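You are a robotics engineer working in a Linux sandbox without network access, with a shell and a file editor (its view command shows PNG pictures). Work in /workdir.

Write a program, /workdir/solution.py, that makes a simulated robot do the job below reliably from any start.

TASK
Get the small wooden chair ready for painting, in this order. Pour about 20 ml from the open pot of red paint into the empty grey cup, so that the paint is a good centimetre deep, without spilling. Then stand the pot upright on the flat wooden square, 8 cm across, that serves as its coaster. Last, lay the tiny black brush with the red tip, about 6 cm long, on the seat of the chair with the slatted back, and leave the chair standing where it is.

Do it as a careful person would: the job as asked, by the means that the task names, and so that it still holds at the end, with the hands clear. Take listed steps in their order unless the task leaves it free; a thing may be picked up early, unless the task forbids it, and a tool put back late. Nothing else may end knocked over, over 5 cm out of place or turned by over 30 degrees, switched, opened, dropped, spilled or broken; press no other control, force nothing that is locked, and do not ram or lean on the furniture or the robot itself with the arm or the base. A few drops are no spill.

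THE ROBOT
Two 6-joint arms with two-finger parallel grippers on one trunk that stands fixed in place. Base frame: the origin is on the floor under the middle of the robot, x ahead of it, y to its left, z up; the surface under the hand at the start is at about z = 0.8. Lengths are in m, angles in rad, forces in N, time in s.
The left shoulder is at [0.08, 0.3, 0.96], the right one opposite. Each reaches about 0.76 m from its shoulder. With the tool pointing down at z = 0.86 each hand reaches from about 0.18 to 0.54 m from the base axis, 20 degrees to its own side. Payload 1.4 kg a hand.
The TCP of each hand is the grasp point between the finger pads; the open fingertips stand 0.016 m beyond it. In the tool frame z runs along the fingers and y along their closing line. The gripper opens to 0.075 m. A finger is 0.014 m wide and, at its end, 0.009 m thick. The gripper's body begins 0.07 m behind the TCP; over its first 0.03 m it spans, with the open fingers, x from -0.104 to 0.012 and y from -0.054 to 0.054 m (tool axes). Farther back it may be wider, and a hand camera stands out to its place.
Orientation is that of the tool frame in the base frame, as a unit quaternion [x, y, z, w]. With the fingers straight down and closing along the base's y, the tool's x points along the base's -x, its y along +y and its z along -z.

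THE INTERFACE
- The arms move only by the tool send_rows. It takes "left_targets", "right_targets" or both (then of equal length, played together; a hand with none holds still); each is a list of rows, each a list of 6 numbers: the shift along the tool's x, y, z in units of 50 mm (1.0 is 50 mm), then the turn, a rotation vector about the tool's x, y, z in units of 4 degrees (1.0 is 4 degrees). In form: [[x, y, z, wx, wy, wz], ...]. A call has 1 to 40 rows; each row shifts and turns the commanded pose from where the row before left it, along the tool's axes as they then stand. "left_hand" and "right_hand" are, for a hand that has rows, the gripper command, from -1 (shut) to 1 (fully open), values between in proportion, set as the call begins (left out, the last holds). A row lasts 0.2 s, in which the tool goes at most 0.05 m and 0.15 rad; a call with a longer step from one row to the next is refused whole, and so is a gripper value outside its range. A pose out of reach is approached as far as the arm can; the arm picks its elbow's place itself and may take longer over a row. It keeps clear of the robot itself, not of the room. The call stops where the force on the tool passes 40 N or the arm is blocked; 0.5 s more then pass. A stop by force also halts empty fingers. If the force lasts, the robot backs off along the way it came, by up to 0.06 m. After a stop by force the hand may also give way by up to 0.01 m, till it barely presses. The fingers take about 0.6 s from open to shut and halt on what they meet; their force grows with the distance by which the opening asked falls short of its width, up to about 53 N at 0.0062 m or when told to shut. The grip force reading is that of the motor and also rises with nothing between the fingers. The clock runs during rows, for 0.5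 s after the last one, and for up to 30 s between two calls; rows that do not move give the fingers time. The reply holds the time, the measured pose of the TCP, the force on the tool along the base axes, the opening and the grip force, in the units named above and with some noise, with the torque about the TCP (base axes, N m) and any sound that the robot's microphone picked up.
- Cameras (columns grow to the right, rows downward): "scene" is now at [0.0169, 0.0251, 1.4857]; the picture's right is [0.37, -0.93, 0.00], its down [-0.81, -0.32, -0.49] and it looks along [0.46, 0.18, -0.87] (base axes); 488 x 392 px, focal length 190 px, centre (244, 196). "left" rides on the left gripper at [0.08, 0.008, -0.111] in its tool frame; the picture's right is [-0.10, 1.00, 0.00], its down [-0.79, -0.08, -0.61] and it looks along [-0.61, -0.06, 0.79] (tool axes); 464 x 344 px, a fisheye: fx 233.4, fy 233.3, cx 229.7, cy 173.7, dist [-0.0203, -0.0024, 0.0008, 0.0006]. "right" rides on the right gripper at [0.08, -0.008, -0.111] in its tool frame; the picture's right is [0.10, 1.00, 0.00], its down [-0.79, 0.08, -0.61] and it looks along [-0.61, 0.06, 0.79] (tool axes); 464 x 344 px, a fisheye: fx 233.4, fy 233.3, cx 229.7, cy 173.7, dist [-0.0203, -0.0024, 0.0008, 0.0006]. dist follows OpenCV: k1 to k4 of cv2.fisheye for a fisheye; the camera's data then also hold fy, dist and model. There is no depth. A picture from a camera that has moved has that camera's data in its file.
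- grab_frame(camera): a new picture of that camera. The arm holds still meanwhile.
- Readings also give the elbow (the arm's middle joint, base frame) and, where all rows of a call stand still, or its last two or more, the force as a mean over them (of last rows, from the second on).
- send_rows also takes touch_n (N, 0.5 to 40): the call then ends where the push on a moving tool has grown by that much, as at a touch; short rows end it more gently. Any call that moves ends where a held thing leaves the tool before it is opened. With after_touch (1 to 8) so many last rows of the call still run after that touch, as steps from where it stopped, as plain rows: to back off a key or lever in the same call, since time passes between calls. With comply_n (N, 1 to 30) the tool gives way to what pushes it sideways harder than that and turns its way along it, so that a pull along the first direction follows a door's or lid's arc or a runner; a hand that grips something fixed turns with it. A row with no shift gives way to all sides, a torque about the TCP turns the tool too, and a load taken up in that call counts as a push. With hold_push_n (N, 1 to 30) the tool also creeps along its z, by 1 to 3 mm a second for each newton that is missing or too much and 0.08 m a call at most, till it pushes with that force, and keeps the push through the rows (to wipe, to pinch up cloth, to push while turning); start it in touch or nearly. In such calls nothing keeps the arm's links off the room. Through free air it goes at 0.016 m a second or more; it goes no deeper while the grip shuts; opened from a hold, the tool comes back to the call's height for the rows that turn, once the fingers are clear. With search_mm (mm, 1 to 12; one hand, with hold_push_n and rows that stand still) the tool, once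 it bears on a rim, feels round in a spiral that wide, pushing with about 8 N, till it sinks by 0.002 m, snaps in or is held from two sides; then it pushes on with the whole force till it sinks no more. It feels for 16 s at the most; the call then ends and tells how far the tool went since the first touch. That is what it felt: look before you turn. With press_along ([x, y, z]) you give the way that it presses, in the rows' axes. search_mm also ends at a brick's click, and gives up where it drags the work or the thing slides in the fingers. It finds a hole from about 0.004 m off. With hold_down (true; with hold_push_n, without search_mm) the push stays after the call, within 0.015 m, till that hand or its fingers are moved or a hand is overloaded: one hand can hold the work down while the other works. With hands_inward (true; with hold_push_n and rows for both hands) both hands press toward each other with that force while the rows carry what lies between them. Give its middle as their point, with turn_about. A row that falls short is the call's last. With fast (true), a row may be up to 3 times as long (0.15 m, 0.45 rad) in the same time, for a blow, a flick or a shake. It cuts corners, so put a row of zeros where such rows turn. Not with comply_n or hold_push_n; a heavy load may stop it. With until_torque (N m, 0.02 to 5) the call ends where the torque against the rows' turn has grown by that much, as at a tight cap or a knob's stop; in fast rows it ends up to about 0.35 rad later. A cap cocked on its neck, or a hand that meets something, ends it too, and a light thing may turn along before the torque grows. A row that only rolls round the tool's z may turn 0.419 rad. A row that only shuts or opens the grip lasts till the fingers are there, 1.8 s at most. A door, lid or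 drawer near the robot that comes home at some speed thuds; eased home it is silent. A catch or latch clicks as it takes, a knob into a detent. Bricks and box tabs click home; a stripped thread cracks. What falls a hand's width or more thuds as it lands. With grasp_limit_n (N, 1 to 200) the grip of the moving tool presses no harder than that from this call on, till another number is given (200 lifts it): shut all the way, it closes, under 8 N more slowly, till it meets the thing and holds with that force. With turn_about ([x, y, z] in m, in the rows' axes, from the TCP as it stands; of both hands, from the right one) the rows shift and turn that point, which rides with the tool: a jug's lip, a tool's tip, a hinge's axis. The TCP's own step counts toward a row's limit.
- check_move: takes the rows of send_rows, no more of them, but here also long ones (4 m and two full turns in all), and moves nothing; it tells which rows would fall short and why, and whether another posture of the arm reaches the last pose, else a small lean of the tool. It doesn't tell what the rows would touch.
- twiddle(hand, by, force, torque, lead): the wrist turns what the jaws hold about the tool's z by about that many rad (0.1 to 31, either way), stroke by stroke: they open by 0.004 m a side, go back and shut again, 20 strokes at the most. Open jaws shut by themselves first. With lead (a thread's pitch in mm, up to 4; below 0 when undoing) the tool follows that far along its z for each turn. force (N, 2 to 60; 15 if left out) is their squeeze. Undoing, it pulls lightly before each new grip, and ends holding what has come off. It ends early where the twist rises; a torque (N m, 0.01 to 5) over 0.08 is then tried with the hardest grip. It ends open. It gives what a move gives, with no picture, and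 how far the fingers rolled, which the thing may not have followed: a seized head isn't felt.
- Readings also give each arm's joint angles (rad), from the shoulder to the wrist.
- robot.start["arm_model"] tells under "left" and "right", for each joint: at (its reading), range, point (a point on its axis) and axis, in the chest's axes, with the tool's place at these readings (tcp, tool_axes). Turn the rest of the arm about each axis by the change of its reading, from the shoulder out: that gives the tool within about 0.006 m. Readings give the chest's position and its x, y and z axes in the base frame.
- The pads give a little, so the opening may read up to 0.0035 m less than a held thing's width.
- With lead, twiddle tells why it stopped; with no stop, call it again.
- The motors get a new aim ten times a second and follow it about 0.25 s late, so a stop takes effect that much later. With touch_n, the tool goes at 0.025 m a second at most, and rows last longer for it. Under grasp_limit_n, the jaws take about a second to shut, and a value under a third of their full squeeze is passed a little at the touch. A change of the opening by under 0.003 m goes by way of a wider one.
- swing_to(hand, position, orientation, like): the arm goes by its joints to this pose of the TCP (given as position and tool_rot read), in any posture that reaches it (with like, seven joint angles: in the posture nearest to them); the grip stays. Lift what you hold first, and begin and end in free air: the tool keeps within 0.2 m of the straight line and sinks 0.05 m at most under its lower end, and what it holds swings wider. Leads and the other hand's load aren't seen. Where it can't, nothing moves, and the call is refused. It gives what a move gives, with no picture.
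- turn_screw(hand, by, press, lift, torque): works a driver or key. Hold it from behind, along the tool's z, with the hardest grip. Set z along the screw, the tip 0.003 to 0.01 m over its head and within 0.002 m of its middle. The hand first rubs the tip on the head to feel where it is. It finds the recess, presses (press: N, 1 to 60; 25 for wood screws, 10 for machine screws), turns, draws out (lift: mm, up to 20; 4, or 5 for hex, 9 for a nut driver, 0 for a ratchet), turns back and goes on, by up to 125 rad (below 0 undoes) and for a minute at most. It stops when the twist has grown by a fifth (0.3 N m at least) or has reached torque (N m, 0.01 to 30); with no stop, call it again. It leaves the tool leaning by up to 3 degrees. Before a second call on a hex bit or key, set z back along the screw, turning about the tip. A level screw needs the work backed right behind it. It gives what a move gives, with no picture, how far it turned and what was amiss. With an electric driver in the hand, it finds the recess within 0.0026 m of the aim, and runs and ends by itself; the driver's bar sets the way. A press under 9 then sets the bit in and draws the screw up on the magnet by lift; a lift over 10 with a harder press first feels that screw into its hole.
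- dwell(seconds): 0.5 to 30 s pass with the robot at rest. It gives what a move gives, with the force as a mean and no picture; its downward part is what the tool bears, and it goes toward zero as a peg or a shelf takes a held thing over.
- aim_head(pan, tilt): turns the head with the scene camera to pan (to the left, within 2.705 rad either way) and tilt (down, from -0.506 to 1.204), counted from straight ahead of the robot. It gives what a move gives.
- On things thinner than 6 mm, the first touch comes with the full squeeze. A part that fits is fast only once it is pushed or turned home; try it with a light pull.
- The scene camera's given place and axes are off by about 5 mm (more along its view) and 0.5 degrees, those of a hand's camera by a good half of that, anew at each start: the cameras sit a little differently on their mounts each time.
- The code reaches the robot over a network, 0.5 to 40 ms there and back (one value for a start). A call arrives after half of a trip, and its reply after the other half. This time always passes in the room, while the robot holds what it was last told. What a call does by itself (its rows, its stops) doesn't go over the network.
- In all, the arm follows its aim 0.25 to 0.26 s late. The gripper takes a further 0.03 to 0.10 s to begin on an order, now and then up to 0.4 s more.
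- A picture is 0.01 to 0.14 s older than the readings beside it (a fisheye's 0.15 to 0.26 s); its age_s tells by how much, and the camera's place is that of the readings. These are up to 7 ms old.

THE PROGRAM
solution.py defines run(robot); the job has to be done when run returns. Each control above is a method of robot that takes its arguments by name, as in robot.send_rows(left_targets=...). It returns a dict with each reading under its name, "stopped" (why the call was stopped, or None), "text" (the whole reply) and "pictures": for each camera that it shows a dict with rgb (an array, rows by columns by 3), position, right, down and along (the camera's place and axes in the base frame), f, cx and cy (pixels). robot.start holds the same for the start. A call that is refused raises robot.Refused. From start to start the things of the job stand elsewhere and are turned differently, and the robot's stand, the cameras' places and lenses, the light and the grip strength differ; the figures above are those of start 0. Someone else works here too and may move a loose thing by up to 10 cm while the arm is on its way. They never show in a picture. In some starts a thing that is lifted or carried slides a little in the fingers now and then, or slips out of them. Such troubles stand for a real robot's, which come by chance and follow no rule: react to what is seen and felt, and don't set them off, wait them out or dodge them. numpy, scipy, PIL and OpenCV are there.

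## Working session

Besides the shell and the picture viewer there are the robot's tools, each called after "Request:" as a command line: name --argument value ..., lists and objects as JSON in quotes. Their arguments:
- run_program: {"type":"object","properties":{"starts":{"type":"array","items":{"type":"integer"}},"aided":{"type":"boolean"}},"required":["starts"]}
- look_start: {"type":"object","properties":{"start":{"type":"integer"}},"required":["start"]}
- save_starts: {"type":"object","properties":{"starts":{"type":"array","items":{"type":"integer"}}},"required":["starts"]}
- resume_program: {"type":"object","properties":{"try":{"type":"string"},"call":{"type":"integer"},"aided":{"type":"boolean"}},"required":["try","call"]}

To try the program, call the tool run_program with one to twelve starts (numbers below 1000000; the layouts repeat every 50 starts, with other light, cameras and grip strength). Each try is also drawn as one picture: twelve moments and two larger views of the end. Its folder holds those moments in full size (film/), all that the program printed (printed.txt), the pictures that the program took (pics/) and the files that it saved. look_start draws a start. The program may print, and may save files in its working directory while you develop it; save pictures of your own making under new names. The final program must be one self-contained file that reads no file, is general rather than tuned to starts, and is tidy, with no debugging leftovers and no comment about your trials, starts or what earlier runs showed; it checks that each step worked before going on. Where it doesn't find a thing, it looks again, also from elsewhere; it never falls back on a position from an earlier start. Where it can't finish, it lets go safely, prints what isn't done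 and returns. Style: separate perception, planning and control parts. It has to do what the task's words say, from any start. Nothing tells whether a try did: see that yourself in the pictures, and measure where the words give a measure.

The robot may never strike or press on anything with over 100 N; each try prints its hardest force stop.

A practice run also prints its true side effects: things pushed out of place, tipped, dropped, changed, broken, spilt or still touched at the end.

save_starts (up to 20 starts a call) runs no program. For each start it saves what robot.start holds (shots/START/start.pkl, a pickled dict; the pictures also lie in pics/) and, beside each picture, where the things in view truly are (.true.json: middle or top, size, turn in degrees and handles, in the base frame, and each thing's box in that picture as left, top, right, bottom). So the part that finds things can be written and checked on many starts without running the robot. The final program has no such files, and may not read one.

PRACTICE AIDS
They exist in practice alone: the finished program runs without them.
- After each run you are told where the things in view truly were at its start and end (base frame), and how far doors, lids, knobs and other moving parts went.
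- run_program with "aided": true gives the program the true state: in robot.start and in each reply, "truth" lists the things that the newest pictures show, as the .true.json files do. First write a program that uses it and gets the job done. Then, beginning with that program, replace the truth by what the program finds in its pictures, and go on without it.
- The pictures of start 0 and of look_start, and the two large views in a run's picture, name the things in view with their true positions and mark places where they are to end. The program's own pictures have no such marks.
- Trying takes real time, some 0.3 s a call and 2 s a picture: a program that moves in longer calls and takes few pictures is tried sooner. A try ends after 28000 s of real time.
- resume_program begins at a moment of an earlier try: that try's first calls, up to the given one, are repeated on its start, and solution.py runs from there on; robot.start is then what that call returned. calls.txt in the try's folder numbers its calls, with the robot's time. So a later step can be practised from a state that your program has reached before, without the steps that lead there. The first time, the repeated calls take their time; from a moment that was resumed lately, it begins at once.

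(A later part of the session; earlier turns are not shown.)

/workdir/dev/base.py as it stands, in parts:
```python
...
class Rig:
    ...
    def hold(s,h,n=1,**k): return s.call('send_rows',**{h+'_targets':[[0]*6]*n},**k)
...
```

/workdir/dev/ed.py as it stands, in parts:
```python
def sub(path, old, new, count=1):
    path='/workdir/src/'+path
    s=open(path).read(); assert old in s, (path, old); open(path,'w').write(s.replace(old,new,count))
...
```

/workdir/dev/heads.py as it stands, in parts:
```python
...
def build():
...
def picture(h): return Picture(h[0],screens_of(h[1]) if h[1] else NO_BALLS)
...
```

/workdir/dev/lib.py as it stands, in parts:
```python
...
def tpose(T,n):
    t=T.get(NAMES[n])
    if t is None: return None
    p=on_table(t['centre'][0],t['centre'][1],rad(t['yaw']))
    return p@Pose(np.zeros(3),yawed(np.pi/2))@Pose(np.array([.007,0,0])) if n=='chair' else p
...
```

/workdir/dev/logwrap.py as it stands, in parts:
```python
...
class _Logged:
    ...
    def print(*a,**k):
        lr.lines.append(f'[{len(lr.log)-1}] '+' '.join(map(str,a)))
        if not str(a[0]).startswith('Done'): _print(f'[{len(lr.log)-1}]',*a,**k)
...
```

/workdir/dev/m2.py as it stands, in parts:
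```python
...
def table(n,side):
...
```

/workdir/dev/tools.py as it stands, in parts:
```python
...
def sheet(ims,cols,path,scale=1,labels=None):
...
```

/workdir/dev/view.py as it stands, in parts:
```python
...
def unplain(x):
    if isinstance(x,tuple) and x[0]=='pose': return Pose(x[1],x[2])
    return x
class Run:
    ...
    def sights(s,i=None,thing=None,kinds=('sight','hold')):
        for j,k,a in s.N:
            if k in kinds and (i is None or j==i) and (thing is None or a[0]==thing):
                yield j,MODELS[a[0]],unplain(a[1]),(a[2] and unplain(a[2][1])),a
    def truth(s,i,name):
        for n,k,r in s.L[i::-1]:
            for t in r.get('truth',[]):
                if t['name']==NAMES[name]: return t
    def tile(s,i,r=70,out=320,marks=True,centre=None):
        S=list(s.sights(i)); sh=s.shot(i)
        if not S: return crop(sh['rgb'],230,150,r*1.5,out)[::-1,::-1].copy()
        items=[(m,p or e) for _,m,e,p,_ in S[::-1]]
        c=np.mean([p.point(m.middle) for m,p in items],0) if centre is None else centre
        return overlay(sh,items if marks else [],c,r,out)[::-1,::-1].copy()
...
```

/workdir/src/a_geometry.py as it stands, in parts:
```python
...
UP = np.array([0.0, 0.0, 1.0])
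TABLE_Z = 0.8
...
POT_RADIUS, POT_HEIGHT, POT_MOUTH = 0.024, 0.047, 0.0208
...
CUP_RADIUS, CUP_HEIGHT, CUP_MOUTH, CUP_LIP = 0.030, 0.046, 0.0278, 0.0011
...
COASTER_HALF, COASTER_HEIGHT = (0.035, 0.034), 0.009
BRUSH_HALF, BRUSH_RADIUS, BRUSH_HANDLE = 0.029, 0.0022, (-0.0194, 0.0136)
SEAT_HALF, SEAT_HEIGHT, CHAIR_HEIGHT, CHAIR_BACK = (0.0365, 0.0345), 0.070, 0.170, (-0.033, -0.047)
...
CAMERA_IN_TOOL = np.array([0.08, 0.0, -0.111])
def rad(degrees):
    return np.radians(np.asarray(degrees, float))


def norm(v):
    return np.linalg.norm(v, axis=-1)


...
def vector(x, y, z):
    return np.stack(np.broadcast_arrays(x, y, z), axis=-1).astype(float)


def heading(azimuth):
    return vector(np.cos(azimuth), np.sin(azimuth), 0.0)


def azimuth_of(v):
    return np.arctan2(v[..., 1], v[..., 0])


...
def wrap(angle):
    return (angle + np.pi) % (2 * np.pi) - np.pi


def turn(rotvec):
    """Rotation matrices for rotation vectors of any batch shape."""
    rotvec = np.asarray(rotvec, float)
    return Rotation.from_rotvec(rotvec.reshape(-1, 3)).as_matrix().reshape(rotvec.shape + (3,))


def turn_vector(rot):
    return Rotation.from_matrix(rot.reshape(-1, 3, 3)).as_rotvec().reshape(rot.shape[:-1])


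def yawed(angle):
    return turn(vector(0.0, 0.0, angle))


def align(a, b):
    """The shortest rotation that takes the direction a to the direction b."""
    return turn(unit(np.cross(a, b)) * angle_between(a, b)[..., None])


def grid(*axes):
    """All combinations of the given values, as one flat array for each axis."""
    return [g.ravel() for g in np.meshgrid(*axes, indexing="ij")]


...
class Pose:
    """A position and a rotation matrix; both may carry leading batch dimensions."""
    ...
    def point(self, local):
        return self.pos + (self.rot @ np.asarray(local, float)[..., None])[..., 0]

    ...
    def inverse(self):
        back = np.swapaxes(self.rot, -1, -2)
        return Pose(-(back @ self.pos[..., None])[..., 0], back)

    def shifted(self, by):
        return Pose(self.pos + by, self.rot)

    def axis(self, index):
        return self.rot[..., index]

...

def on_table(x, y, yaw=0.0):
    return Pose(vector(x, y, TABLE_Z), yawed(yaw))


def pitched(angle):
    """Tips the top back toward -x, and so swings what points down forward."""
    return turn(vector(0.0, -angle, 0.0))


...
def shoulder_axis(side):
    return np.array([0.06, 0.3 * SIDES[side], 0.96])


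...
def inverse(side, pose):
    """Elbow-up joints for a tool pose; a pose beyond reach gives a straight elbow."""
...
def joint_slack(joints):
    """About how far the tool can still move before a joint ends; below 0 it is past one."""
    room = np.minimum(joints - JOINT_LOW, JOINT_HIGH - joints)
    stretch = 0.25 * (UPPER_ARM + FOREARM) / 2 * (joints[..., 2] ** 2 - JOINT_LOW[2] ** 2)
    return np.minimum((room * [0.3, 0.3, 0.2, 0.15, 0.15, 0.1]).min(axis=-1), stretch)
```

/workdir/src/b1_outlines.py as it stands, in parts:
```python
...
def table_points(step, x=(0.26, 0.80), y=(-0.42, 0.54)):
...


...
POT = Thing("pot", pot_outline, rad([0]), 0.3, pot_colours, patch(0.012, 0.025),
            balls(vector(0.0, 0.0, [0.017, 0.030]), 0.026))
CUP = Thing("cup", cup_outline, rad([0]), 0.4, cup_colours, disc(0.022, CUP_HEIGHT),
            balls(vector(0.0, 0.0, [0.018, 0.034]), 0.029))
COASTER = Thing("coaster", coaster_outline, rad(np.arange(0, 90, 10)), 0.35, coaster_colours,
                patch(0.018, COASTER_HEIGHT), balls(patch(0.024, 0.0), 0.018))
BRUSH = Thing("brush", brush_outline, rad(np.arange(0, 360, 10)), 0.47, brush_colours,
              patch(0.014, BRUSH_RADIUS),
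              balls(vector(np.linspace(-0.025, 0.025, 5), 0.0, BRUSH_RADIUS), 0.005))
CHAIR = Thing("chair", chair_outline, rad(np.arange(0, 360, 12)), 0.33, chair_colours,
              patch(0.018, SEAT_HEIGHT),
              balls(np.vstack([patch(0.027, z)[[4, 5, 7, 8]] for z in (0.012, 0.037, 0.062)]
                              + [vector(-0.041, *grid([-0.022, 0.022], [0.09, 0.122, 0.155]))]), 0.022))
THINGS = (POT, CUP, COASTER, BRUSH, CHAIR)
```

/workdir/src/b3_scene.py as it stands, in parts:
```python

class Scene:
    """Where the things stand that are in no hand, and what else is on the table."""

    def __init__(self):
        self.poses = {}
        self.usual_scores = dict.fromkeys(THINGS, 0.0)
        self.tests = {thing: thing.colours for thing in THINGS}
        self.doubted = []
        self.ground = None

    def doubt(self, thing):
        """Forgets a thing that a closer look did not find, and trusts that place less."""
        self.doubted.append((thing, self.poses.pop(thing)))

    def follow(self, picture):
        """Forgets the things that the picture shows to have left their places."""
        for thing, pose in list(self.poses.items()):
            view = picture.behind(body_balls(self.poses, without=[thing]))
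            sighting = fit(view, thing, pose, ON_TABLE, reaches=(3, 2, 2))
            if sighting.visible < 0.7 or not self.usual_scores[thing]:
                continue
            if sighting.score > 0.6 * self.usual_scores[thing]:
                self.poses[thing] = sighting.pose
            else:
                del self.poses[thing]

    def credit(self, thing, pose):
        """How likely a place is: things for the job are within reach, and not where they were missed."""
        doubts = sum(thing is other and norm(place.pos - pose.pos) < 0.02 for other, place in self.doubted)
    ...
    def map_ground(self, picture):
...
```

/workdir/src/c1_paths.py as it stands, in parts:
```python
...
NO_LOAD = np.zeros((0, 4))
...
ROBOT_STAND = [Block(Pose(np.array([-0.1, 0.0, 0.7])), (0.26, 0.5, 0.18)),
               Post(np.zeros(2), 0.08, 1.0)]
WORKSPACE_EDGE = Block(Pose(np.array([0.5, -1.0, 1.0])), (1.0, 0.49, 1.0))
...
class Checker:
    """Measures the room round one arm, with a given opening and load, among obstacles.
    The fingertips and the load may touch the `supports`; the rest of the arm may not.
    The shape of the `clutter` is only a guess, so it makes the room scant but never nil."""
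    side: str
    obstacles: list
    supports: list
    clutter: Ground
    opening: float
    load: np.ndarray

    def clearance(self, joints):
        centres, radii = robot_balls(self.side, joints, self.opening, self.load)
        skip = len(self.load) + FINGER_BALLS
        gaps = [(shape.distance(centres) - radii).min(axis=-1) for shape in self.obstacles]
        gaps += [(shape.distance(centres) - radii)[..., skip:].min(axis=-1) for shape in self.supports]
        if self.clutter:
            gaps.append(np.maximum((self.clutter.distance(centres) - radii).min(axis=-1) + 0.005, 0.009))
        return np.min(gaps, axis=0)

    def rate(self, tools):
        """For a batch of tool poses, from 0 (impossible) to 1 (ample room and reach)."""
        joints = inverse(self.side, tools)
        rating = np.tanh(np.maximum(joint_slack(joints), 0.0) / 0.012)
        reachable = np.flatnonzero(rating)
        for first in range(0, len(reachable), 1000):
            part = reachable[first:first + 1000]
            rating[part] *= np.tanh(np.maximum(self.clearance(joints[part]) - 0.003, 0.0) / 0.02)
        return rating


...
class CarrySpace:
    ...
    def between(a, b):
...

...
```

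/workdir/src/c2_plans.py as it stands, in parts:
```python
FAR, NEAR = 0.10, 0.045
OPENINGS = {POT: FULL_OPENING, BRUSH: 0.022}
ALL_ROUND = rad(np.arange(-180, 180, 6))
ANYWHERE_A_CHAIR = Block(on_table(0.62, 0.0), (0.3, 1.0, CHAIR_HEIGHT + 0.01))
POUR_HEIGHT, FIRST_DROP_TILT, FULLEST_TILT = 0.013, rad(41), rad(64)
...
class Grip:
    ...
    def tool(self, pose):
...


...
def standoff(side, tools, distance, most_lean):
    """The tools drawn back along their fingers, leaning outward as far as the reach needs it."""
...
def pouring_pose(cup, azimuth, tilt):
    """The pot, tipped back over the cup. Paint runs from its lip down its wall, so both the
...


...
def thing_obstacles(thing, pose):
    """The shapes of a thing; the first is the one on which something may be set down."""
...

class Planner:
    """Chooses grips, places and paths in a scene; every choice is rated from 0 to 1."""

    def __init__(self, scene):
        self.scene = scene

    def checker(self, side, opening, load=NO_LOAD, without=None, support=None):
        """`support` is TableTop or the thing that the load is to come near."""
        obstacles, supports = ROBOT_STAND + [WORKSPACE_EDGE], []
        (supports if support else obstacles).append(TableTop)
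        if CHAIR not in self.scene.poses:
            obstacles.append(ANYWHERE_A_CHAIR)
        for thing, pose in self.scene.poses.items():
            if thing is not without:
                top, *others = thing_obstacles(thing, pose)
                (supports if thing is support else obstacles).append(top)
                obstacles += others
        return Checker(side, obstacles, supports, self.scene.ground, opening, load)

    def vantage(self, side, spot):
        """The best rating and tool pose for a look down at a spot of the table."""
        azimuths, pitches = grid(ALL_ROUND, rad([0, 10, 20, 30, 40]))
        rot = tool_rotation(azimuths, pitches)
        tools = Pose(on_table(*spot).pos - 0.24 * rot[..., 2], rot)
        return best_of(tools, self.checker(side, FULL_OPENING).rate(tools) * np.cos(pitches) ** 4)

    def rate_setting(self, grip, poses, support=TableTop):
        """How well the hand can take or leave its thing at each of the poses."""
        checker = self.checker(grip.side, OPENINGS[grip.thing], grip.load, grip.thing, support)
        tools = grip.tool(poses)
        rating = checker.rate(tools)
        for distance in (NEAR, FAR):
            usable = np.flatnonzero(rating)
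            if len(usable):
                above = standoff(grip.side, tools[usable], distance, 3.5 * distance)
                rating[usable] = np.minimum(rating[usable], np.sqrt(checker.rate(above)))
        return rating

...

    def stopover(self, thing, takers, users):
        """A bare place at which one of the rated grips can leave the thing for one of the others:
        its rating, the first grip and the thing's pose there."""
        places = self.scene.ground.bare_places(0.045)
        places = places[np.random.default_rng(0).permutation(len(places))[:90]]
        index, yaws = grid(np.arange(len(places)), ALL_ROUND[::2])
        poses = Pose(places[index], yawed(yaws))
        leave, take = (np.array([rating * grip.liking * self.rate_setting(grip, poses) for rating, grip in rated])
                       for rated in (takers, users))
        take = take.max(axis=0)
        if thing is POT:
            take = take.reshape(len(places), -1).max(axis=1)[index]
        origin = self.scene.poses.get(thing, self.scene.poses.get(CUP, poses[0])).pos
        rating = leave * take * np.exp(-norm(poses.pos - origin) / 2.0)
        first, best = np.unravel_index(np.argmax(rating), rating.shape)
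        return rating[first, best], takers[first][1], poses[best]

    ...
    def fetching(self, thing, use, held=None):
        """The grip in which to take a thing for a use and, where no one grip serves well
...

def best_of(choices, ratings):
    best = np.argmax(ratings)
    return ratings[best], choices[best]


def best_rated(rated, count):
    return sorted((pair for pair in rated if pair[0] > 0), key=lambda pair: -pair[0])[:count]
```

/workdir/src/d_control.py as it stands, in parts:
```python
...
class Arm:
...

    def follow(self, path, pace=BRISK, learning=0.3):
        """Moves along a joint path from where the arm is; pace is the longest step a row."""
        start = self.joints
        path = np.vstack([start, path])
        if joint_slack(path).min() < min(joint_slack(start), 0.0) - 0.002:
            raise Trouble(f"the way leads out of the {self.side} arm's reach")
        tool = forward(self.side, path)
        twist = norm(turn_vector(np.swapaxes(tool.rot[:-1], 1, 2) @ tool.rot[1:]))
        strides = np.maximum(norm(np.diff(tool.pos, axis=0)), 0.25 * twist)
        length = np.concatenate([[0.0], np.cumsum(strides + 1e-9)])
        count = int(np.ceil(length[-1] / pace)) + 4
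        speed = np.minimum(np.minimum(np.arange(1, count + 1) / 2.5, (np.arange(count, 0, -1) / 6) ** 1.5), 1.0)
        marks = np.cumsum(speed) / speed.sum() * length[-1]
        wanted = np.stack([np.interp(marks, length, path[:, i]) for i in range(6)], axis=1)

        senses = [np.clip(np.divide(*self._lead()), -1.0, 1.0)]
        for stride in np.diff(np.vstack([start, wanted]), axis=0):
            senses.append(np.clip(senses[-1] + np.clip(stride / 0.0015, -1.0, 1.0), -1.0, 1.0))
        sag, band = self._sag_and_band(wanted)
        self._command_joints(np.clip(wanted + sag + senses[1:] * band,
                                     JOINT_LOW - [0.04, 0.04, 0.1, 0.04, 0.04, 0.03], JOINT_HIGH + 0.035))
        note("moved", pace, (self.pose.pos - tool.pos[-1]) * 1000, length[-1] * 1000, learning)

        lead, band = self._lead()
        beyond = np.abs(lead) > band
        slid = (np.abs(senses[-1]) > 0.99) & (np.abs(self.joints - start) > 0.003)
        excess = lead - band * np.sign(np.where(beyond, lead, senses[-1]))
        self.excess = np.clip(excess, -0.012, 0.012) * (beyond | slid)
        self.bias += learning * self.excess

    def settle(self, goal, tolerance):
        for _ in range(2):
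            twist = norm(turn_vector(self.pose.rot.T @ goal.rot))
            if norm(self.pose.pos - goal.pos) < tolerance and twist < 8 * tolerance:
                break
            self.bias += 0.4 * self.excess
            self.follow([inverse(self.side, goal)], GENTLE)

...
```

```bash
cd /workdir && cat > /tmp/e2.py <<'E'
import sys; sys.path.insert(0,'/workdir')
from dev.ed import *
sub('c1_paths.py','''    The shape of the `clutter` is only a guess, so it makes the room scant but never nil."""
''','''    The shape of the `clutter` is only a guess, so it makes the room scant but never nil.
    `correction` takes a true pose to the one that the arm would read there."""
''')
sub('c1_paths.py','''    load: np.ndarray

''','''    load: np.ndarray
    correction: Pose

''')
sub('c1_paths.py','''        rating = np.tanh(np.maximum(joint_slack(joints), 0.0) / 0.012)
''','''        slack = joint_slack(joints)
        if self.correction:
            slack = np.minimum(slack + 0.005, joint_slack(inverse(self.side, self.correction @ tools)))
        rating = np.tanh(np.maximum(slack, 0.0) / 0.018)
''')
between('c2_plans.py','class Planner:','    def vantage','''class Planner:
    """Chooses grips, places and paths in a scene; every choice is rated from 0 to 1.
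    A choice that is made again with `like`, the earlier pose, keeps near that if it can."""

    def __init__(self, scene):
        self.scene = scene

    def checker(self, side, opening, load=NO_LOAD, without=None, support=None, landmark=None):
        """`support` is TableTop or the thing that the load is to come near."""
        obstacles, supports = ROBOT_STAND + [WORKSPACE_EDGE], []
        (supports if support else obstacles).append(TableTop)
        if CHAIR not in self.scene.poses:
            obstacles.append(ANYWHERE_A_CHAIR)
        for thing, pose in self.scene.poses.items():
            if thing is not without:
                top, *others = thing_obstacles(thing, pose)
                (supports if thing is support else obstacles).append(top)
                obstacles += others
        correction = self.scene.corrections[landmark].get(side) if landmark else None
        return Checker(side, obstacles, supports, self.scene.ground, opening, load, correction)

''')
between('c2_plans.py','    def rate_setting','    def stopover','''    def rate_setting(self, grip, poses, support=TableTop, landmark=None):
        """How well the hand can take or leave its thing at each of the poses."""
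        checker = self.checker(grip.side, OPENINGS[grip.thing], grip.load, grip.thing, support, landmark)
        tools = grip.tool(poses)
        rating = checker.rate(tools)
        checker.correction = None
        for distance in (NEAR, FAR):
            usable = np.flatnonzero(rating)
            if len(usable):
                above = standoff(grip.side, tools[usable], distance, 3.5 * distance)
                rating[usable] = np.minimum(rating[usable], np.sqrt(checker.rate(above)))
        return rating

    def picking(self, grip, like=None):
        """The rating of the best way to take the thing where it stands, and its pose for that."""
        pose = self.scene.poses[grip.thing]
        turns = ALL_ROUND if grip.thing is POT else np.zeros(1)
        poses = pose @ Pose(np.zeros((len(turns), 3)), yawed(turns))
        support = COASTER if grip.thing is POT else CHAIR if pose.pos[2] > TABLE_Z + 0.03 else TableTop
        return best_of(poses, grip.liking * self.rate_setting(grip, poses, support, grip.thing), like)

    def pouring(self, grip, like=None):
        """The best rating for pouring, and the pose in which the pot rests over the cup."""
        azimuths, rests = grid(ALL_ROUND, rad([18, 25, 32]))
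        cup = self.scene.poses[CUP]
        checker = self.checker(grip.side, 2 * POT_RADIUS, grip.load, POT, CUP, CUP)
        poses = pouring_pose(cup, azimuths, rests)
        resting = grip.tool(poses)
        stages = [resting, standoff(grip.side, resting, FAR, 0.0)]
        stages += [grip.tool(pouring_pose(cup, azimuths, tilt + 0 * rests)) for tilt in (rad(45), FULLEST_TILT)]
        pitch = np.pi - resting.tilt
        liking = np.exp(-(np.maximum(pitch - rad(30), 0.0) / 0.45) ** 2)
        return best_of(poses, liking * np.min([checker.rate(stage) for stage in stages], axis=0), like)

    def standing_on_coaster(self, grip, like=None):
        coaster = self.scene.poses[COASTER]
        yaws, leans, short = grid(ALL_ROUND, rad([0, 5, 10]), [0.0, 0.005])
        places = coaster.point(COASTER_HEIGHT * UP) - short[:, None] * heading(yaws)
        poses = Pose(places + POT_RADIUS * np.sin(leans)[:, None] * UP, yawed(yaws) @ pitched(leans))
        liking = np.exp(-(leans / 0.15) ** 2 - (short / 0.008) ** 2)
        return best_of(poses, liking * self.rate_setting(grip, poses, COASTER, COASTER), like)

    def laying_on_seat(self, grip, like=None):
        """The brush may lie any way round, and the hand may lean about it."""
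        yaws, leans, ahead = grid(ALL_ROUND[::2], rad(np.arange(-30, 31, 10)), [0.004, 0.012])
        closing = grip.hold.inverse().axis(1)
        rolls = leans - np.arctan(closing[2] / closing[1])
        poses = self.scene.poses[CHAIR] @ Pose(vector(ahead, 0.0, SEAT_HEIGHT + BRUSH_RADIUS),
                                               yawed(yaws) @ turn(vector(rolls, 0.0, 0.0)))
        poses = poses @ Pose(-BRUSH.middle)
        liking = np.exp(-(leans / 0.6) ** 2 - (ahead / 0.03) ** 2)
        return best_of(poses, liking * self.rate_setting(grip, poses, CHAIR, CHAIR), like)

''')
between('c2_plans.py','def best_of','def best_rated','''def best_of(poses, ratings, like=None):
    nearness = 1.0 if like is None else 1.0 + np.exp(-(turn_between(like, poses) / 0.6) ** 2)
    best = np.argmax(ratings * nearness)
    return ratings[best], poses[best]


''')
sub('a_geometry.py','def on_table(','''def turn_between(a, b):
    return norm(turn_vector(np.swapaxes(a.rot, -1, -2) @ b.rot))


def on_table(''')
sub('d_control.py','''            twist = norm(turn_vector(self.pose.rot.T @ goal.rot))
            if norm(self.pose.pos - goal.pos) < tolerance and twist < 8 * tolerance:''','''            if norm(self.pose.pos - goal.pos) < tolerance and turn_between(self.pose, goal) < 8 * tolerance:''')
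sub('d_control.py','''        twist = norm(turn_vector(np.swapaxes(tool.rot[:-1], 1, 2) @ tool.rot[1:]))
        strides = np.maximum(norm(np.diff(tool.pos, axis=0)), 0.25 * twist)''','''        strides = np.maximum(norm(np.diff(tool.pos, axis=0)), 0.25 * turn_between(tool[:-1], tool[1:]))''')
between('b3_scene.py','class Scene','    def follow','''class Scene:
    """Where the things stand that are in no hand, and what else is on the table. `corrections`
    holds, for each thing and arm, how that arm's readings were seen to err beside the thing."""

    def __init__(self):
        self.poses = {}
        self.corrections = {thing: {} for thing in THINGS}
        self.usual_scores = dict.fromkeys(THINGS, 0.0)
        self.tests = {thing: thing.colours for thing in THINGS}
        self.doubted = []
        self.ground = None

    def forget(self, thing):
        self.corrections[thing] = {}
        return self.poses.pop(thing)

    def doubt(self, thing):
        """Forgets a thing that a closer look did not find, and trusts that place less."""
        self.doubted.append((thing, self.forget(thing)))

''')
sub('b3_scene.py','                del self.poses[thing]','                self.forget(thing)')
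E
python /tmp/e2.py && cat > dev/q1.py <<'E'
from dev.lib import *
from dev.heads import *
from multiprocessing import Pool
H=build()
def scene_of(s):
    T=dict(truth(s)); h=None
    for k in H:
        if k==f'D{s}' or k.endswith(f'start{s}'): h=H[k]; T.update(h[2])
    sc=Scene()
    for t in THINGS:
        p=tpose(T,t.name)
        if p is not None: sc.poses[t]=p
    class G:
        def distance(self,p): return np.ones(p.shape[:-1])
        def bare_places(self,r): return table_points(.03,(.33,.6),(-.35,.45))
    if h: sc.map_ground(picture(h))
    else: sc.ground=G()
    return sc
def desc(g):
    t=g.hold.inverse(); return f"{g.side[0]}{np.degrees(np.pi-t.tilt):.0f}"+(f"/l{np.degrees(np.arcsin(t.rot[2,1])):.0f}" if g.thing is BRUSH else '')
def chain(P,thing,use,held=None):
    out=''
    for _ in range(3):
        g,stop=P.fetching(thing,use,held)
        if g is None: return out+' IMPOSSIBLE',None
        if not held: out+=f' pick {desc(g)} {P.picking(g)[0]:.2f}'; P.scene.poses.pop(thing)
        if stop is None: return out+f' use {use(g)[0]:.2f} sl{1000*joint_slack(inverse(g.side,g.tool(use(g)[1]))):.0f}',g
        out+=f' stop({stop.pos[0]:.2f},{stop.pos[1]:.2f})'; P.scene.poses[thing]=stop; held=None
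    return out+' LOOP',None
def one(s):
    sc=scene_of(s); P=Planner(sc); t0=time.time(); line=f'{s}:'; g=None
    if POT in sc.poses and CUP in sc.poses:
        o,g=chain(P,POT,P.pouring); line+=o
        if g: p=P.pouring(g)[1]; line+=' az,rest %.0f %.0f'%tuple(np.degrees([wrap(p.yaw-azimuth_of(p.pos-shoulder_axis(g.side))),p.tilt]))+' r%.3f'%norm((sc.poses[CUP].pos-shoulder_axis(g.side))[:2])
    if g and COASTER in sc.poses:
        o,g=chain(P,POT,P.standing_on_coaster,g); line+=' |'+o; sc.poses[POT]=sc.poses[COASTER].shifted(.009*UP)
    if BRUSH in sc.poses and CHAIR in sc.poses:
        o,g=chain(P,BRUSH,P.laying_on_seat); line+=' ||'+o
    return line+f' {time.time()-t0:.0f}s'
if __name__=='__main__':
    with Pool(2) as p: print('\n'.join(p.map(one,[int(x) for x in sys.argv[1].split(',')] if len(sys.argv)>1 else range(20),1)))
E
export OMP_NUM_THREADS=1 OPENBLAS_NUM_THREADS=1; time python -m dev.q1
```

```text
0: pick l28 0.64 stop(0.50,0.21) pick l5 0.99 use 0.91 sl63 az,rest -23 25 r0.497 | stop(0.41,0.15) pick r36 0.97 use 0.99 sl108 || pick l10/l0 0.94 use 0.54 sl50 6s
1: pick r15 0.47 stop(0.47,-0.15) pick r5 0.99 use 0.85 sl32 az,rest 21 32 r0.562 | stop(0.47,-0.09) pick r44 0.95 use 0.98 sl63 || pick l41/l8 0.01 use 0.59 sl107 6s
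2: pick r5 0.99 use 0.91 sl47 az,rest -25 18 r0.483 | stop(0.50,-0.15) pick r50 0.83 use 0.85 sl35 || pick l10/l0 0.94 use 0.53 sl43 4s
3: pick l44 0.89 stop(0.47,0.33) pick l5 0.98 use 0.91 sl91 az,rest 30 18 r0.436 | stop(0.44,-0.03) pick r36 0.99 use 0.99 sl79 || pick l40/l0 0.65 use 0.53 sl35 5s
4: pick r5 0.68 use 0.89 sl47 az,rest -48 25 r0.494 | stop(0.50,-0.27) pick r50 0.83 use 0.49 sl24 || pick l40/l0 0.40 use 0.29 sl27 4s
5: pick r5 0.70 use 0.91 sl30 az,rest -6 25 r0.537 | stop(0.44,-0.06) pick r44 0.95 use 0.89 sl32 || pick l10/l0 0.94 use 0.54 sl114 3s
6: pick l5 0.98 use 0.91 sl31 az,rest 18 25 r0.533 | stop(0.47,0.12) pick r44 0.95 use 0.98 sl63 || pick l0/l0 0.96 use 0.54 sl82 5s
7: pick r44 0.88 stop(0.44,0.18) pick l5 0.99 use 0.74 sl20 az,rest -0 32 r0.582 | stop(0.44,0.18) pick r44 0.95 use 0.98 sl110 || pick l30/l0 0.80 use 0.51 sl40 5s
8: pick r5 0.99 use 0.91 sl30 az,rest 23 25 r0.532 | stop(0.47,-0.06) pick r50 0.83 use 0.76 sl30 || pick l10/l0 0.94 use 0.54 sl88 4s
9: pick r5 0.99 use 0.91 sl55 az,rest 25 18 r0.474 | stop(0.44,-0.06) pick r44 0.95 use 0.96 sl41 || pick l20/l0 0.61 use 0.52 sl43 4s
10: pick r15 0.99 use 0.22 sl13 az,rest -17 32 r0.626 | use 0.81 sl22 || pick l0/l0 0.96 use 0.53 sl43 3s
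11: pick r5 0.84 use 0.91 sl66 az,rest 25 25 r0.494 | use 0.99 sl70 || pick l10/l0 0.92 use 0.59 sl57 3s
12: pick l50 0.77 stop(0.50,-0.15) pick r5 0.98 use 0.91 sl65 az,rest -23 25 r0.496 | use 0.72 sl16 || pick l31/l-8 0.44 use 0.58 sl104 6s
13: pick r10 0.99 use 0.59 sl18 az,rest -23 32 r0.595 | use 0.63 sl26 || pick l0/l0 0.96 use 0.51 sl50 2s
14: pick r15 0.99 stop(0.42,-0.02) pick l15 0.99 use 0.22 sl16 az,rest 25 32 r0.616 | stop(0.45,0.07) pick r44 0.95 use 0.95 sl38 || pick l41/l8 0.47 use 0.59 sl68 8s
15: pick r5 0.59 use 0.91 sl28 az,rest 9 25 r0.538 | stop(0.45,-0.08) pick l56 0.42 use 0.07 sl9 || pick l10/l0 0.92 use 0.54 sl54 6s
16: pick r5 0.90 use 0.85 sl29 az,rest 12 32 r0.569 | use 0.93 sl31 || pick l10/l0 0.94 use 0.54 sl67 2s
17: pick r28 0.99 stop(0.36,-0.08) pick l15 0.98 use 0.00 sl0 az,rest 1 32 r0.645 | stop(0.39,-0.02) pick r36 0.99 use 0.99 sl91 || pick l30/l0 0.80 use 0.57 sl40 6s
18: pick r36 0.99 stop(0.47,0.06) pick l5 0.96 use 0.91 sl41 az,rest 24 25 r0.519 | stop(0.44,0.12) pick r36 0.99 use 0.97 sl45 || pick l10/l0 0.94 use 0.54 sl88 7s
19: pick r36 0.95 stop(0.47,-0.12) pick r5 0.99 use 0.91 sl45 az,rest -23 25 r0.516 | use 0.94 sl46 || pick l0/l0 0.86 use 0.52 sl34 5s
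real	0m50.846s
user	1m35.304s
sys	0m0.809s
```

```bash
cd /workdir && cat > dev/pv.py <<'E'
from dev.view import *
tiles=[];lab=[]
for name in sys.argv[1].split(','):
    R=Run(name); T=[(j,a[0]) for j,k,a in R.N if k=='tilt' and a[0][0]>float(sys.argv[2])][-4:]; G=[j for j,k,a in R.N if k=='depth']
    for j,t in T: tiles.append(R.tile(j,62,210,marks=False)); lab.append(f"{name[-2:]} {j} {t[1]:.0f}/{R.truth(j,'pot').get('tilt') if 'truth' in R.L[0][2] else ''}")
    for j in (G[0],G[-1]): tiles.append(R.tile(j,62,210,marks=False)); lab.append(f'{j}')
    while len(tiles)%6: tiles.append(tiles[-1]*0); lab.append('')
sheet(tiles,6,'pics/a.png',labels=lab)
E
python -m dev.pv 010_start12,010_start16,010_start18,010_start19 46
```

```text
(no output)
```

View /workdir/pics/a.png

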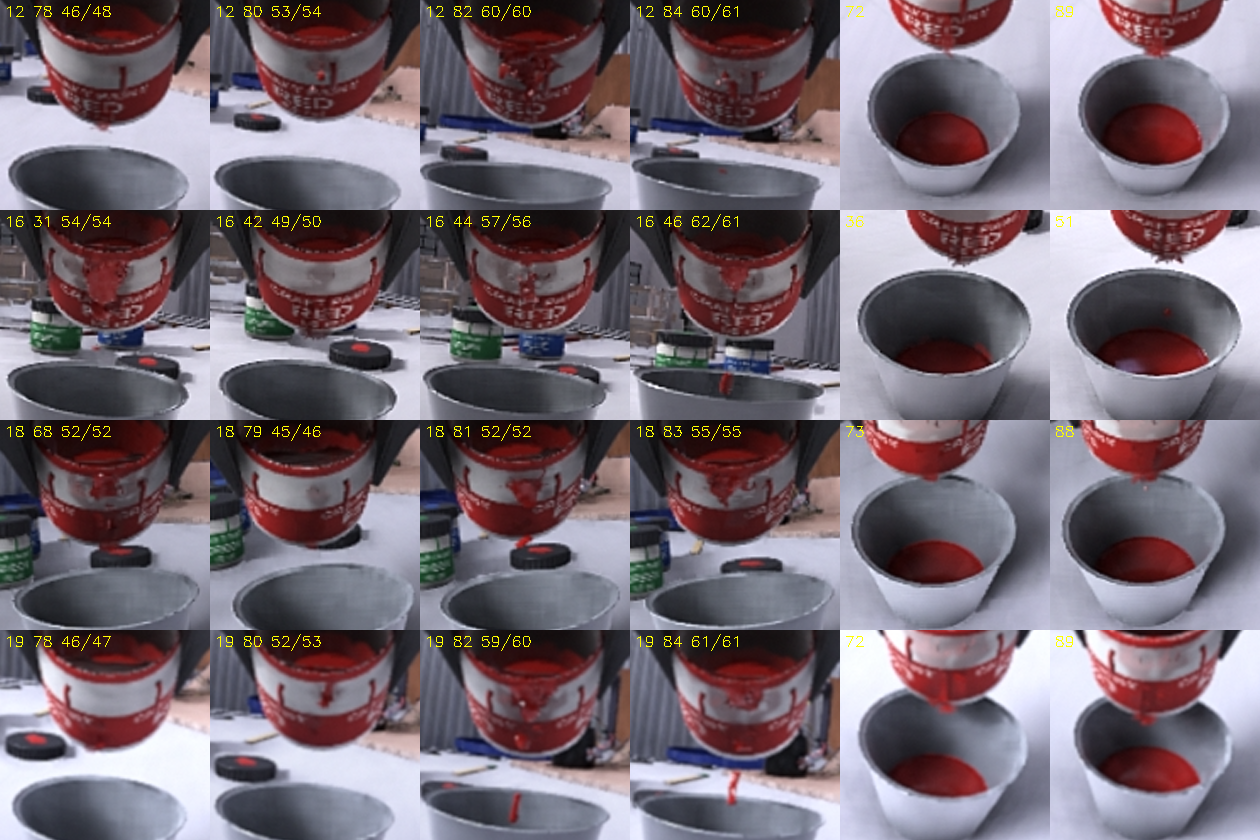

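```bash
cd /workdir && cat > dev/x.py <<'E'
from dev.view import *
for name in ['008_start11','010_start12','010_start13','010_start16','010_start18','010_start19']:
    R=Run(name); T={j:a[0] for j,k,a in R.N if k=='tilt'}; ref=None; print(name)
    for j,m,e,p,a in R.sights(thing='cup'):
        if j not in T or p is None: continue
        tool=unplain(a[3][2]); Y=yawed(azimuth_of(np.cross(UP,tool.axis(1)))+np.pi); top=p.point(CUP_HEIGHT*UP)
        if T[j][0]<34: continue
        ref=ref or p
        eye=p.inverse().point(tool.point(CAMERA_IN_TOOL))-CUP_HEIGHT*UP
        hold=unplain(a[3][4][3]); pot=tool@hold; est=(align(UP,p.axis(2)).T@(pot.point([0,0,POT_HEIGHT/2])-p.point([0,0,CUP_HEIGHT/2])))@Y
        tr=(np.array(R.truth(j,'pot')['centre'])-R.truth(j,'cup')['centre'])@Y
        print('  %d t%.0f/%d el%.0f s%.2f'%(j,T[j][1],R.truth(j,'pot').get('tilt',0),np.degrees(np.arctan2(eye[2],norm(eye[:2]))),a[2][2]),'drift',np.round((top-ref.point(CUP_HEIGHT*UP))@Y*1000),'err',np.round((est-tr)*1000),end=';')
    print()
E
python -m dev.x | tr -d '.' | sed 's/  */ /g'
```

```text
008_start11
 34 t36/36 el36 s066 drift [0 0 0] err [ 6 2 -5]; 36 t41/43 el31 s062 drift [ 2 1 -2] err [ 5 0 -4]; 38 t49/50 el25 s073 drift [ 1 0 -3] err [ 5 3 -1]; 40 t52/54 el21 s081 drift [ 3 2 -3] err [ 4 0 -1]; 52 t36/35 el37 s071 drift [ 1 1 -1] err [ 4 1 -3]; 54 t40/42 el33 s065 drift [ 2 1 -2] err [ 5 0 -3]; 56 t47/49 el26 s074 drift [ 2 1 -2] err [ 4 1 -2]; 58 t54/56 el20 s071 drift [ 1 1 -3] err [ 5 1 -0]; 60 t56/58 el17 s083 drift [ 3 2 -5] err [3 2 2]; 72 t37/34 el37 s069 drift [-1 -0 0] err [ 4 5 -4]; 74 t41/41 el31 s072 drift [ 1 1 -2] err [ 5 1 -2]; 76 t46/48 el26 s070 drift [ 2 1 -2] err [ 5 0 -1]; 78 t53/55 el20 s076 drift [ 2 1 -3] err [ 5 2 -0]; 80 t59/61 el13 s075 drift [ 2 1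 -4] err [2 3 1];
010_start12
 59 t33/34 el34 s075 drift [0 0 0] err [2 1 0]; 61 t39/40 el31 s086 drift [-0 -0 2] err [ 2 0 -0]; 63 t45/46 el26 s079 drift [-0 -0 3] err [ 1 -0 -0]; 65 t50/52 el20 s075 drift [ 0 -1 3] err [1 0 1]; 67 t53/54 el18 s078 drift [ 0 -1 4] err [-0 1 1]; 74 t34/35 el36 s083 drift [ 0 -0 1] err [ 1 1 -0]; 76 t40/42 el30 s082 drift [-0 -0 2] err [ 2 0 -1]; 78 t46/48 el24 s082 drift [ 0 -0 3] err [ 1 0 -0]; 80 t53/54 el19 s077 drift [ 1 -1 4] err [0 1 1]; 82 t60/60 el11 s063 drift [-1 -1 4] err [ 0 -0 1]; 84 t60/61 el10 s059 drift [-1 -1 4] err [0 0 0];
010_start13
 27 t39/40 el21 s083 drift [0 0 0] err [2 0 0]; 29 t45/47 el24 s091 drift [-1 2 -1] err [ 1 -1 -0]; 31 t52/53 el18 s081 drift [ 1 2 -5] err [0 0 1]; 33 t55/54 el13 s061 drift [-4 2 -4] err [ 5 -1 1];
010_start16
 25 t39/41 el28 s086 drift [0 0 0] err [ 2 -1 0]; 27 t45/46 el25 s087 drift [ 1 -0 -1] err [ 1 -1 -0]; 29 t51/52 el20 s056 drift [ 3 -0 -1] err [ 1 -1 -0]; 31 t54/54 el17 s074 drift [ 5 -0 -3] err [-3 -0 2]; 38 t37/38 el34 s087 drift [-1 0 0] err [ 2 -1 -0]; 40 t43/44 el28 s085 drift [ 0 -0 -0] err [ 2 -1 -0]; 42 t49/50 el22 s068 drift [ 2 -1 -1] err [ 1 -1 -0]; 44 t57/56 el14 s070 drift [ 5 -0 -3] err [-3 -0 2]; 46 t62/61 el7 s074 drift [ 5 0 -2] err [-3 -1 2];
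010_start18
 60 t31/35 el39 s060 drift [0 0 0] err [-3 -0 3]; 62 t40/41 el31 s050 drift [-8 -1 5] err [ 2 -0 -0]; 64 t46/47 el26 s058 drift [-9 -1 5] err [ 3 -0 -1]; 66 t53/53 el19 s063 drift [-5 -2 2] err [-4 1 2]; 68 t52/52 el18 s058 drift [-4 0 1] err [-3 0 2]; 75 t34/34 el38 s046 drift [-5 -1 2] err [-2 -0 3]; 79 t45/46 el26 s048 drift [-9 -1 5] err [ 2 0 -0]; 81 t52/52 el20 s067 drift [-5 -2 2] err [-2 -0 2]; 83 t55/55 el16 s057 drift [-6 -2 2] err [-3 0 2];
010_start19
 61 t35/36 el36 s081 drift [0 0 0] err [ 2 3 -0]; 63 t42/42 el30 s083 drift [-0 -0 -1] err [ 2 2 -1]; 65 t47/49 el24 s079 drift [ 2 -0 -3] err [2 0 0]; 67 t54/54 el19 s069 drift [ 3 -1 -5] err [-0 -0 1]; 74 t33/35 el41 s064 drift [ 4 1 -3] err [-2 2 3]; 76 t40/41 el32 s081 drift [-0 -0 -1] err [ 3 1 -1]; 78 t46/47 el26 s078 drift [ 1 -1 -2] err [ 3 1 -0]; 80 t52/53 el21 s068 drift [ 4 -0 -5] err [-0 0 1]; 82 t59/60 el13 s048 drift [ 4 0 -6] err [0 0 0]; 84 t61/61 el11 s061 drift [-5 2 -3] err [10 -1 -1];
```

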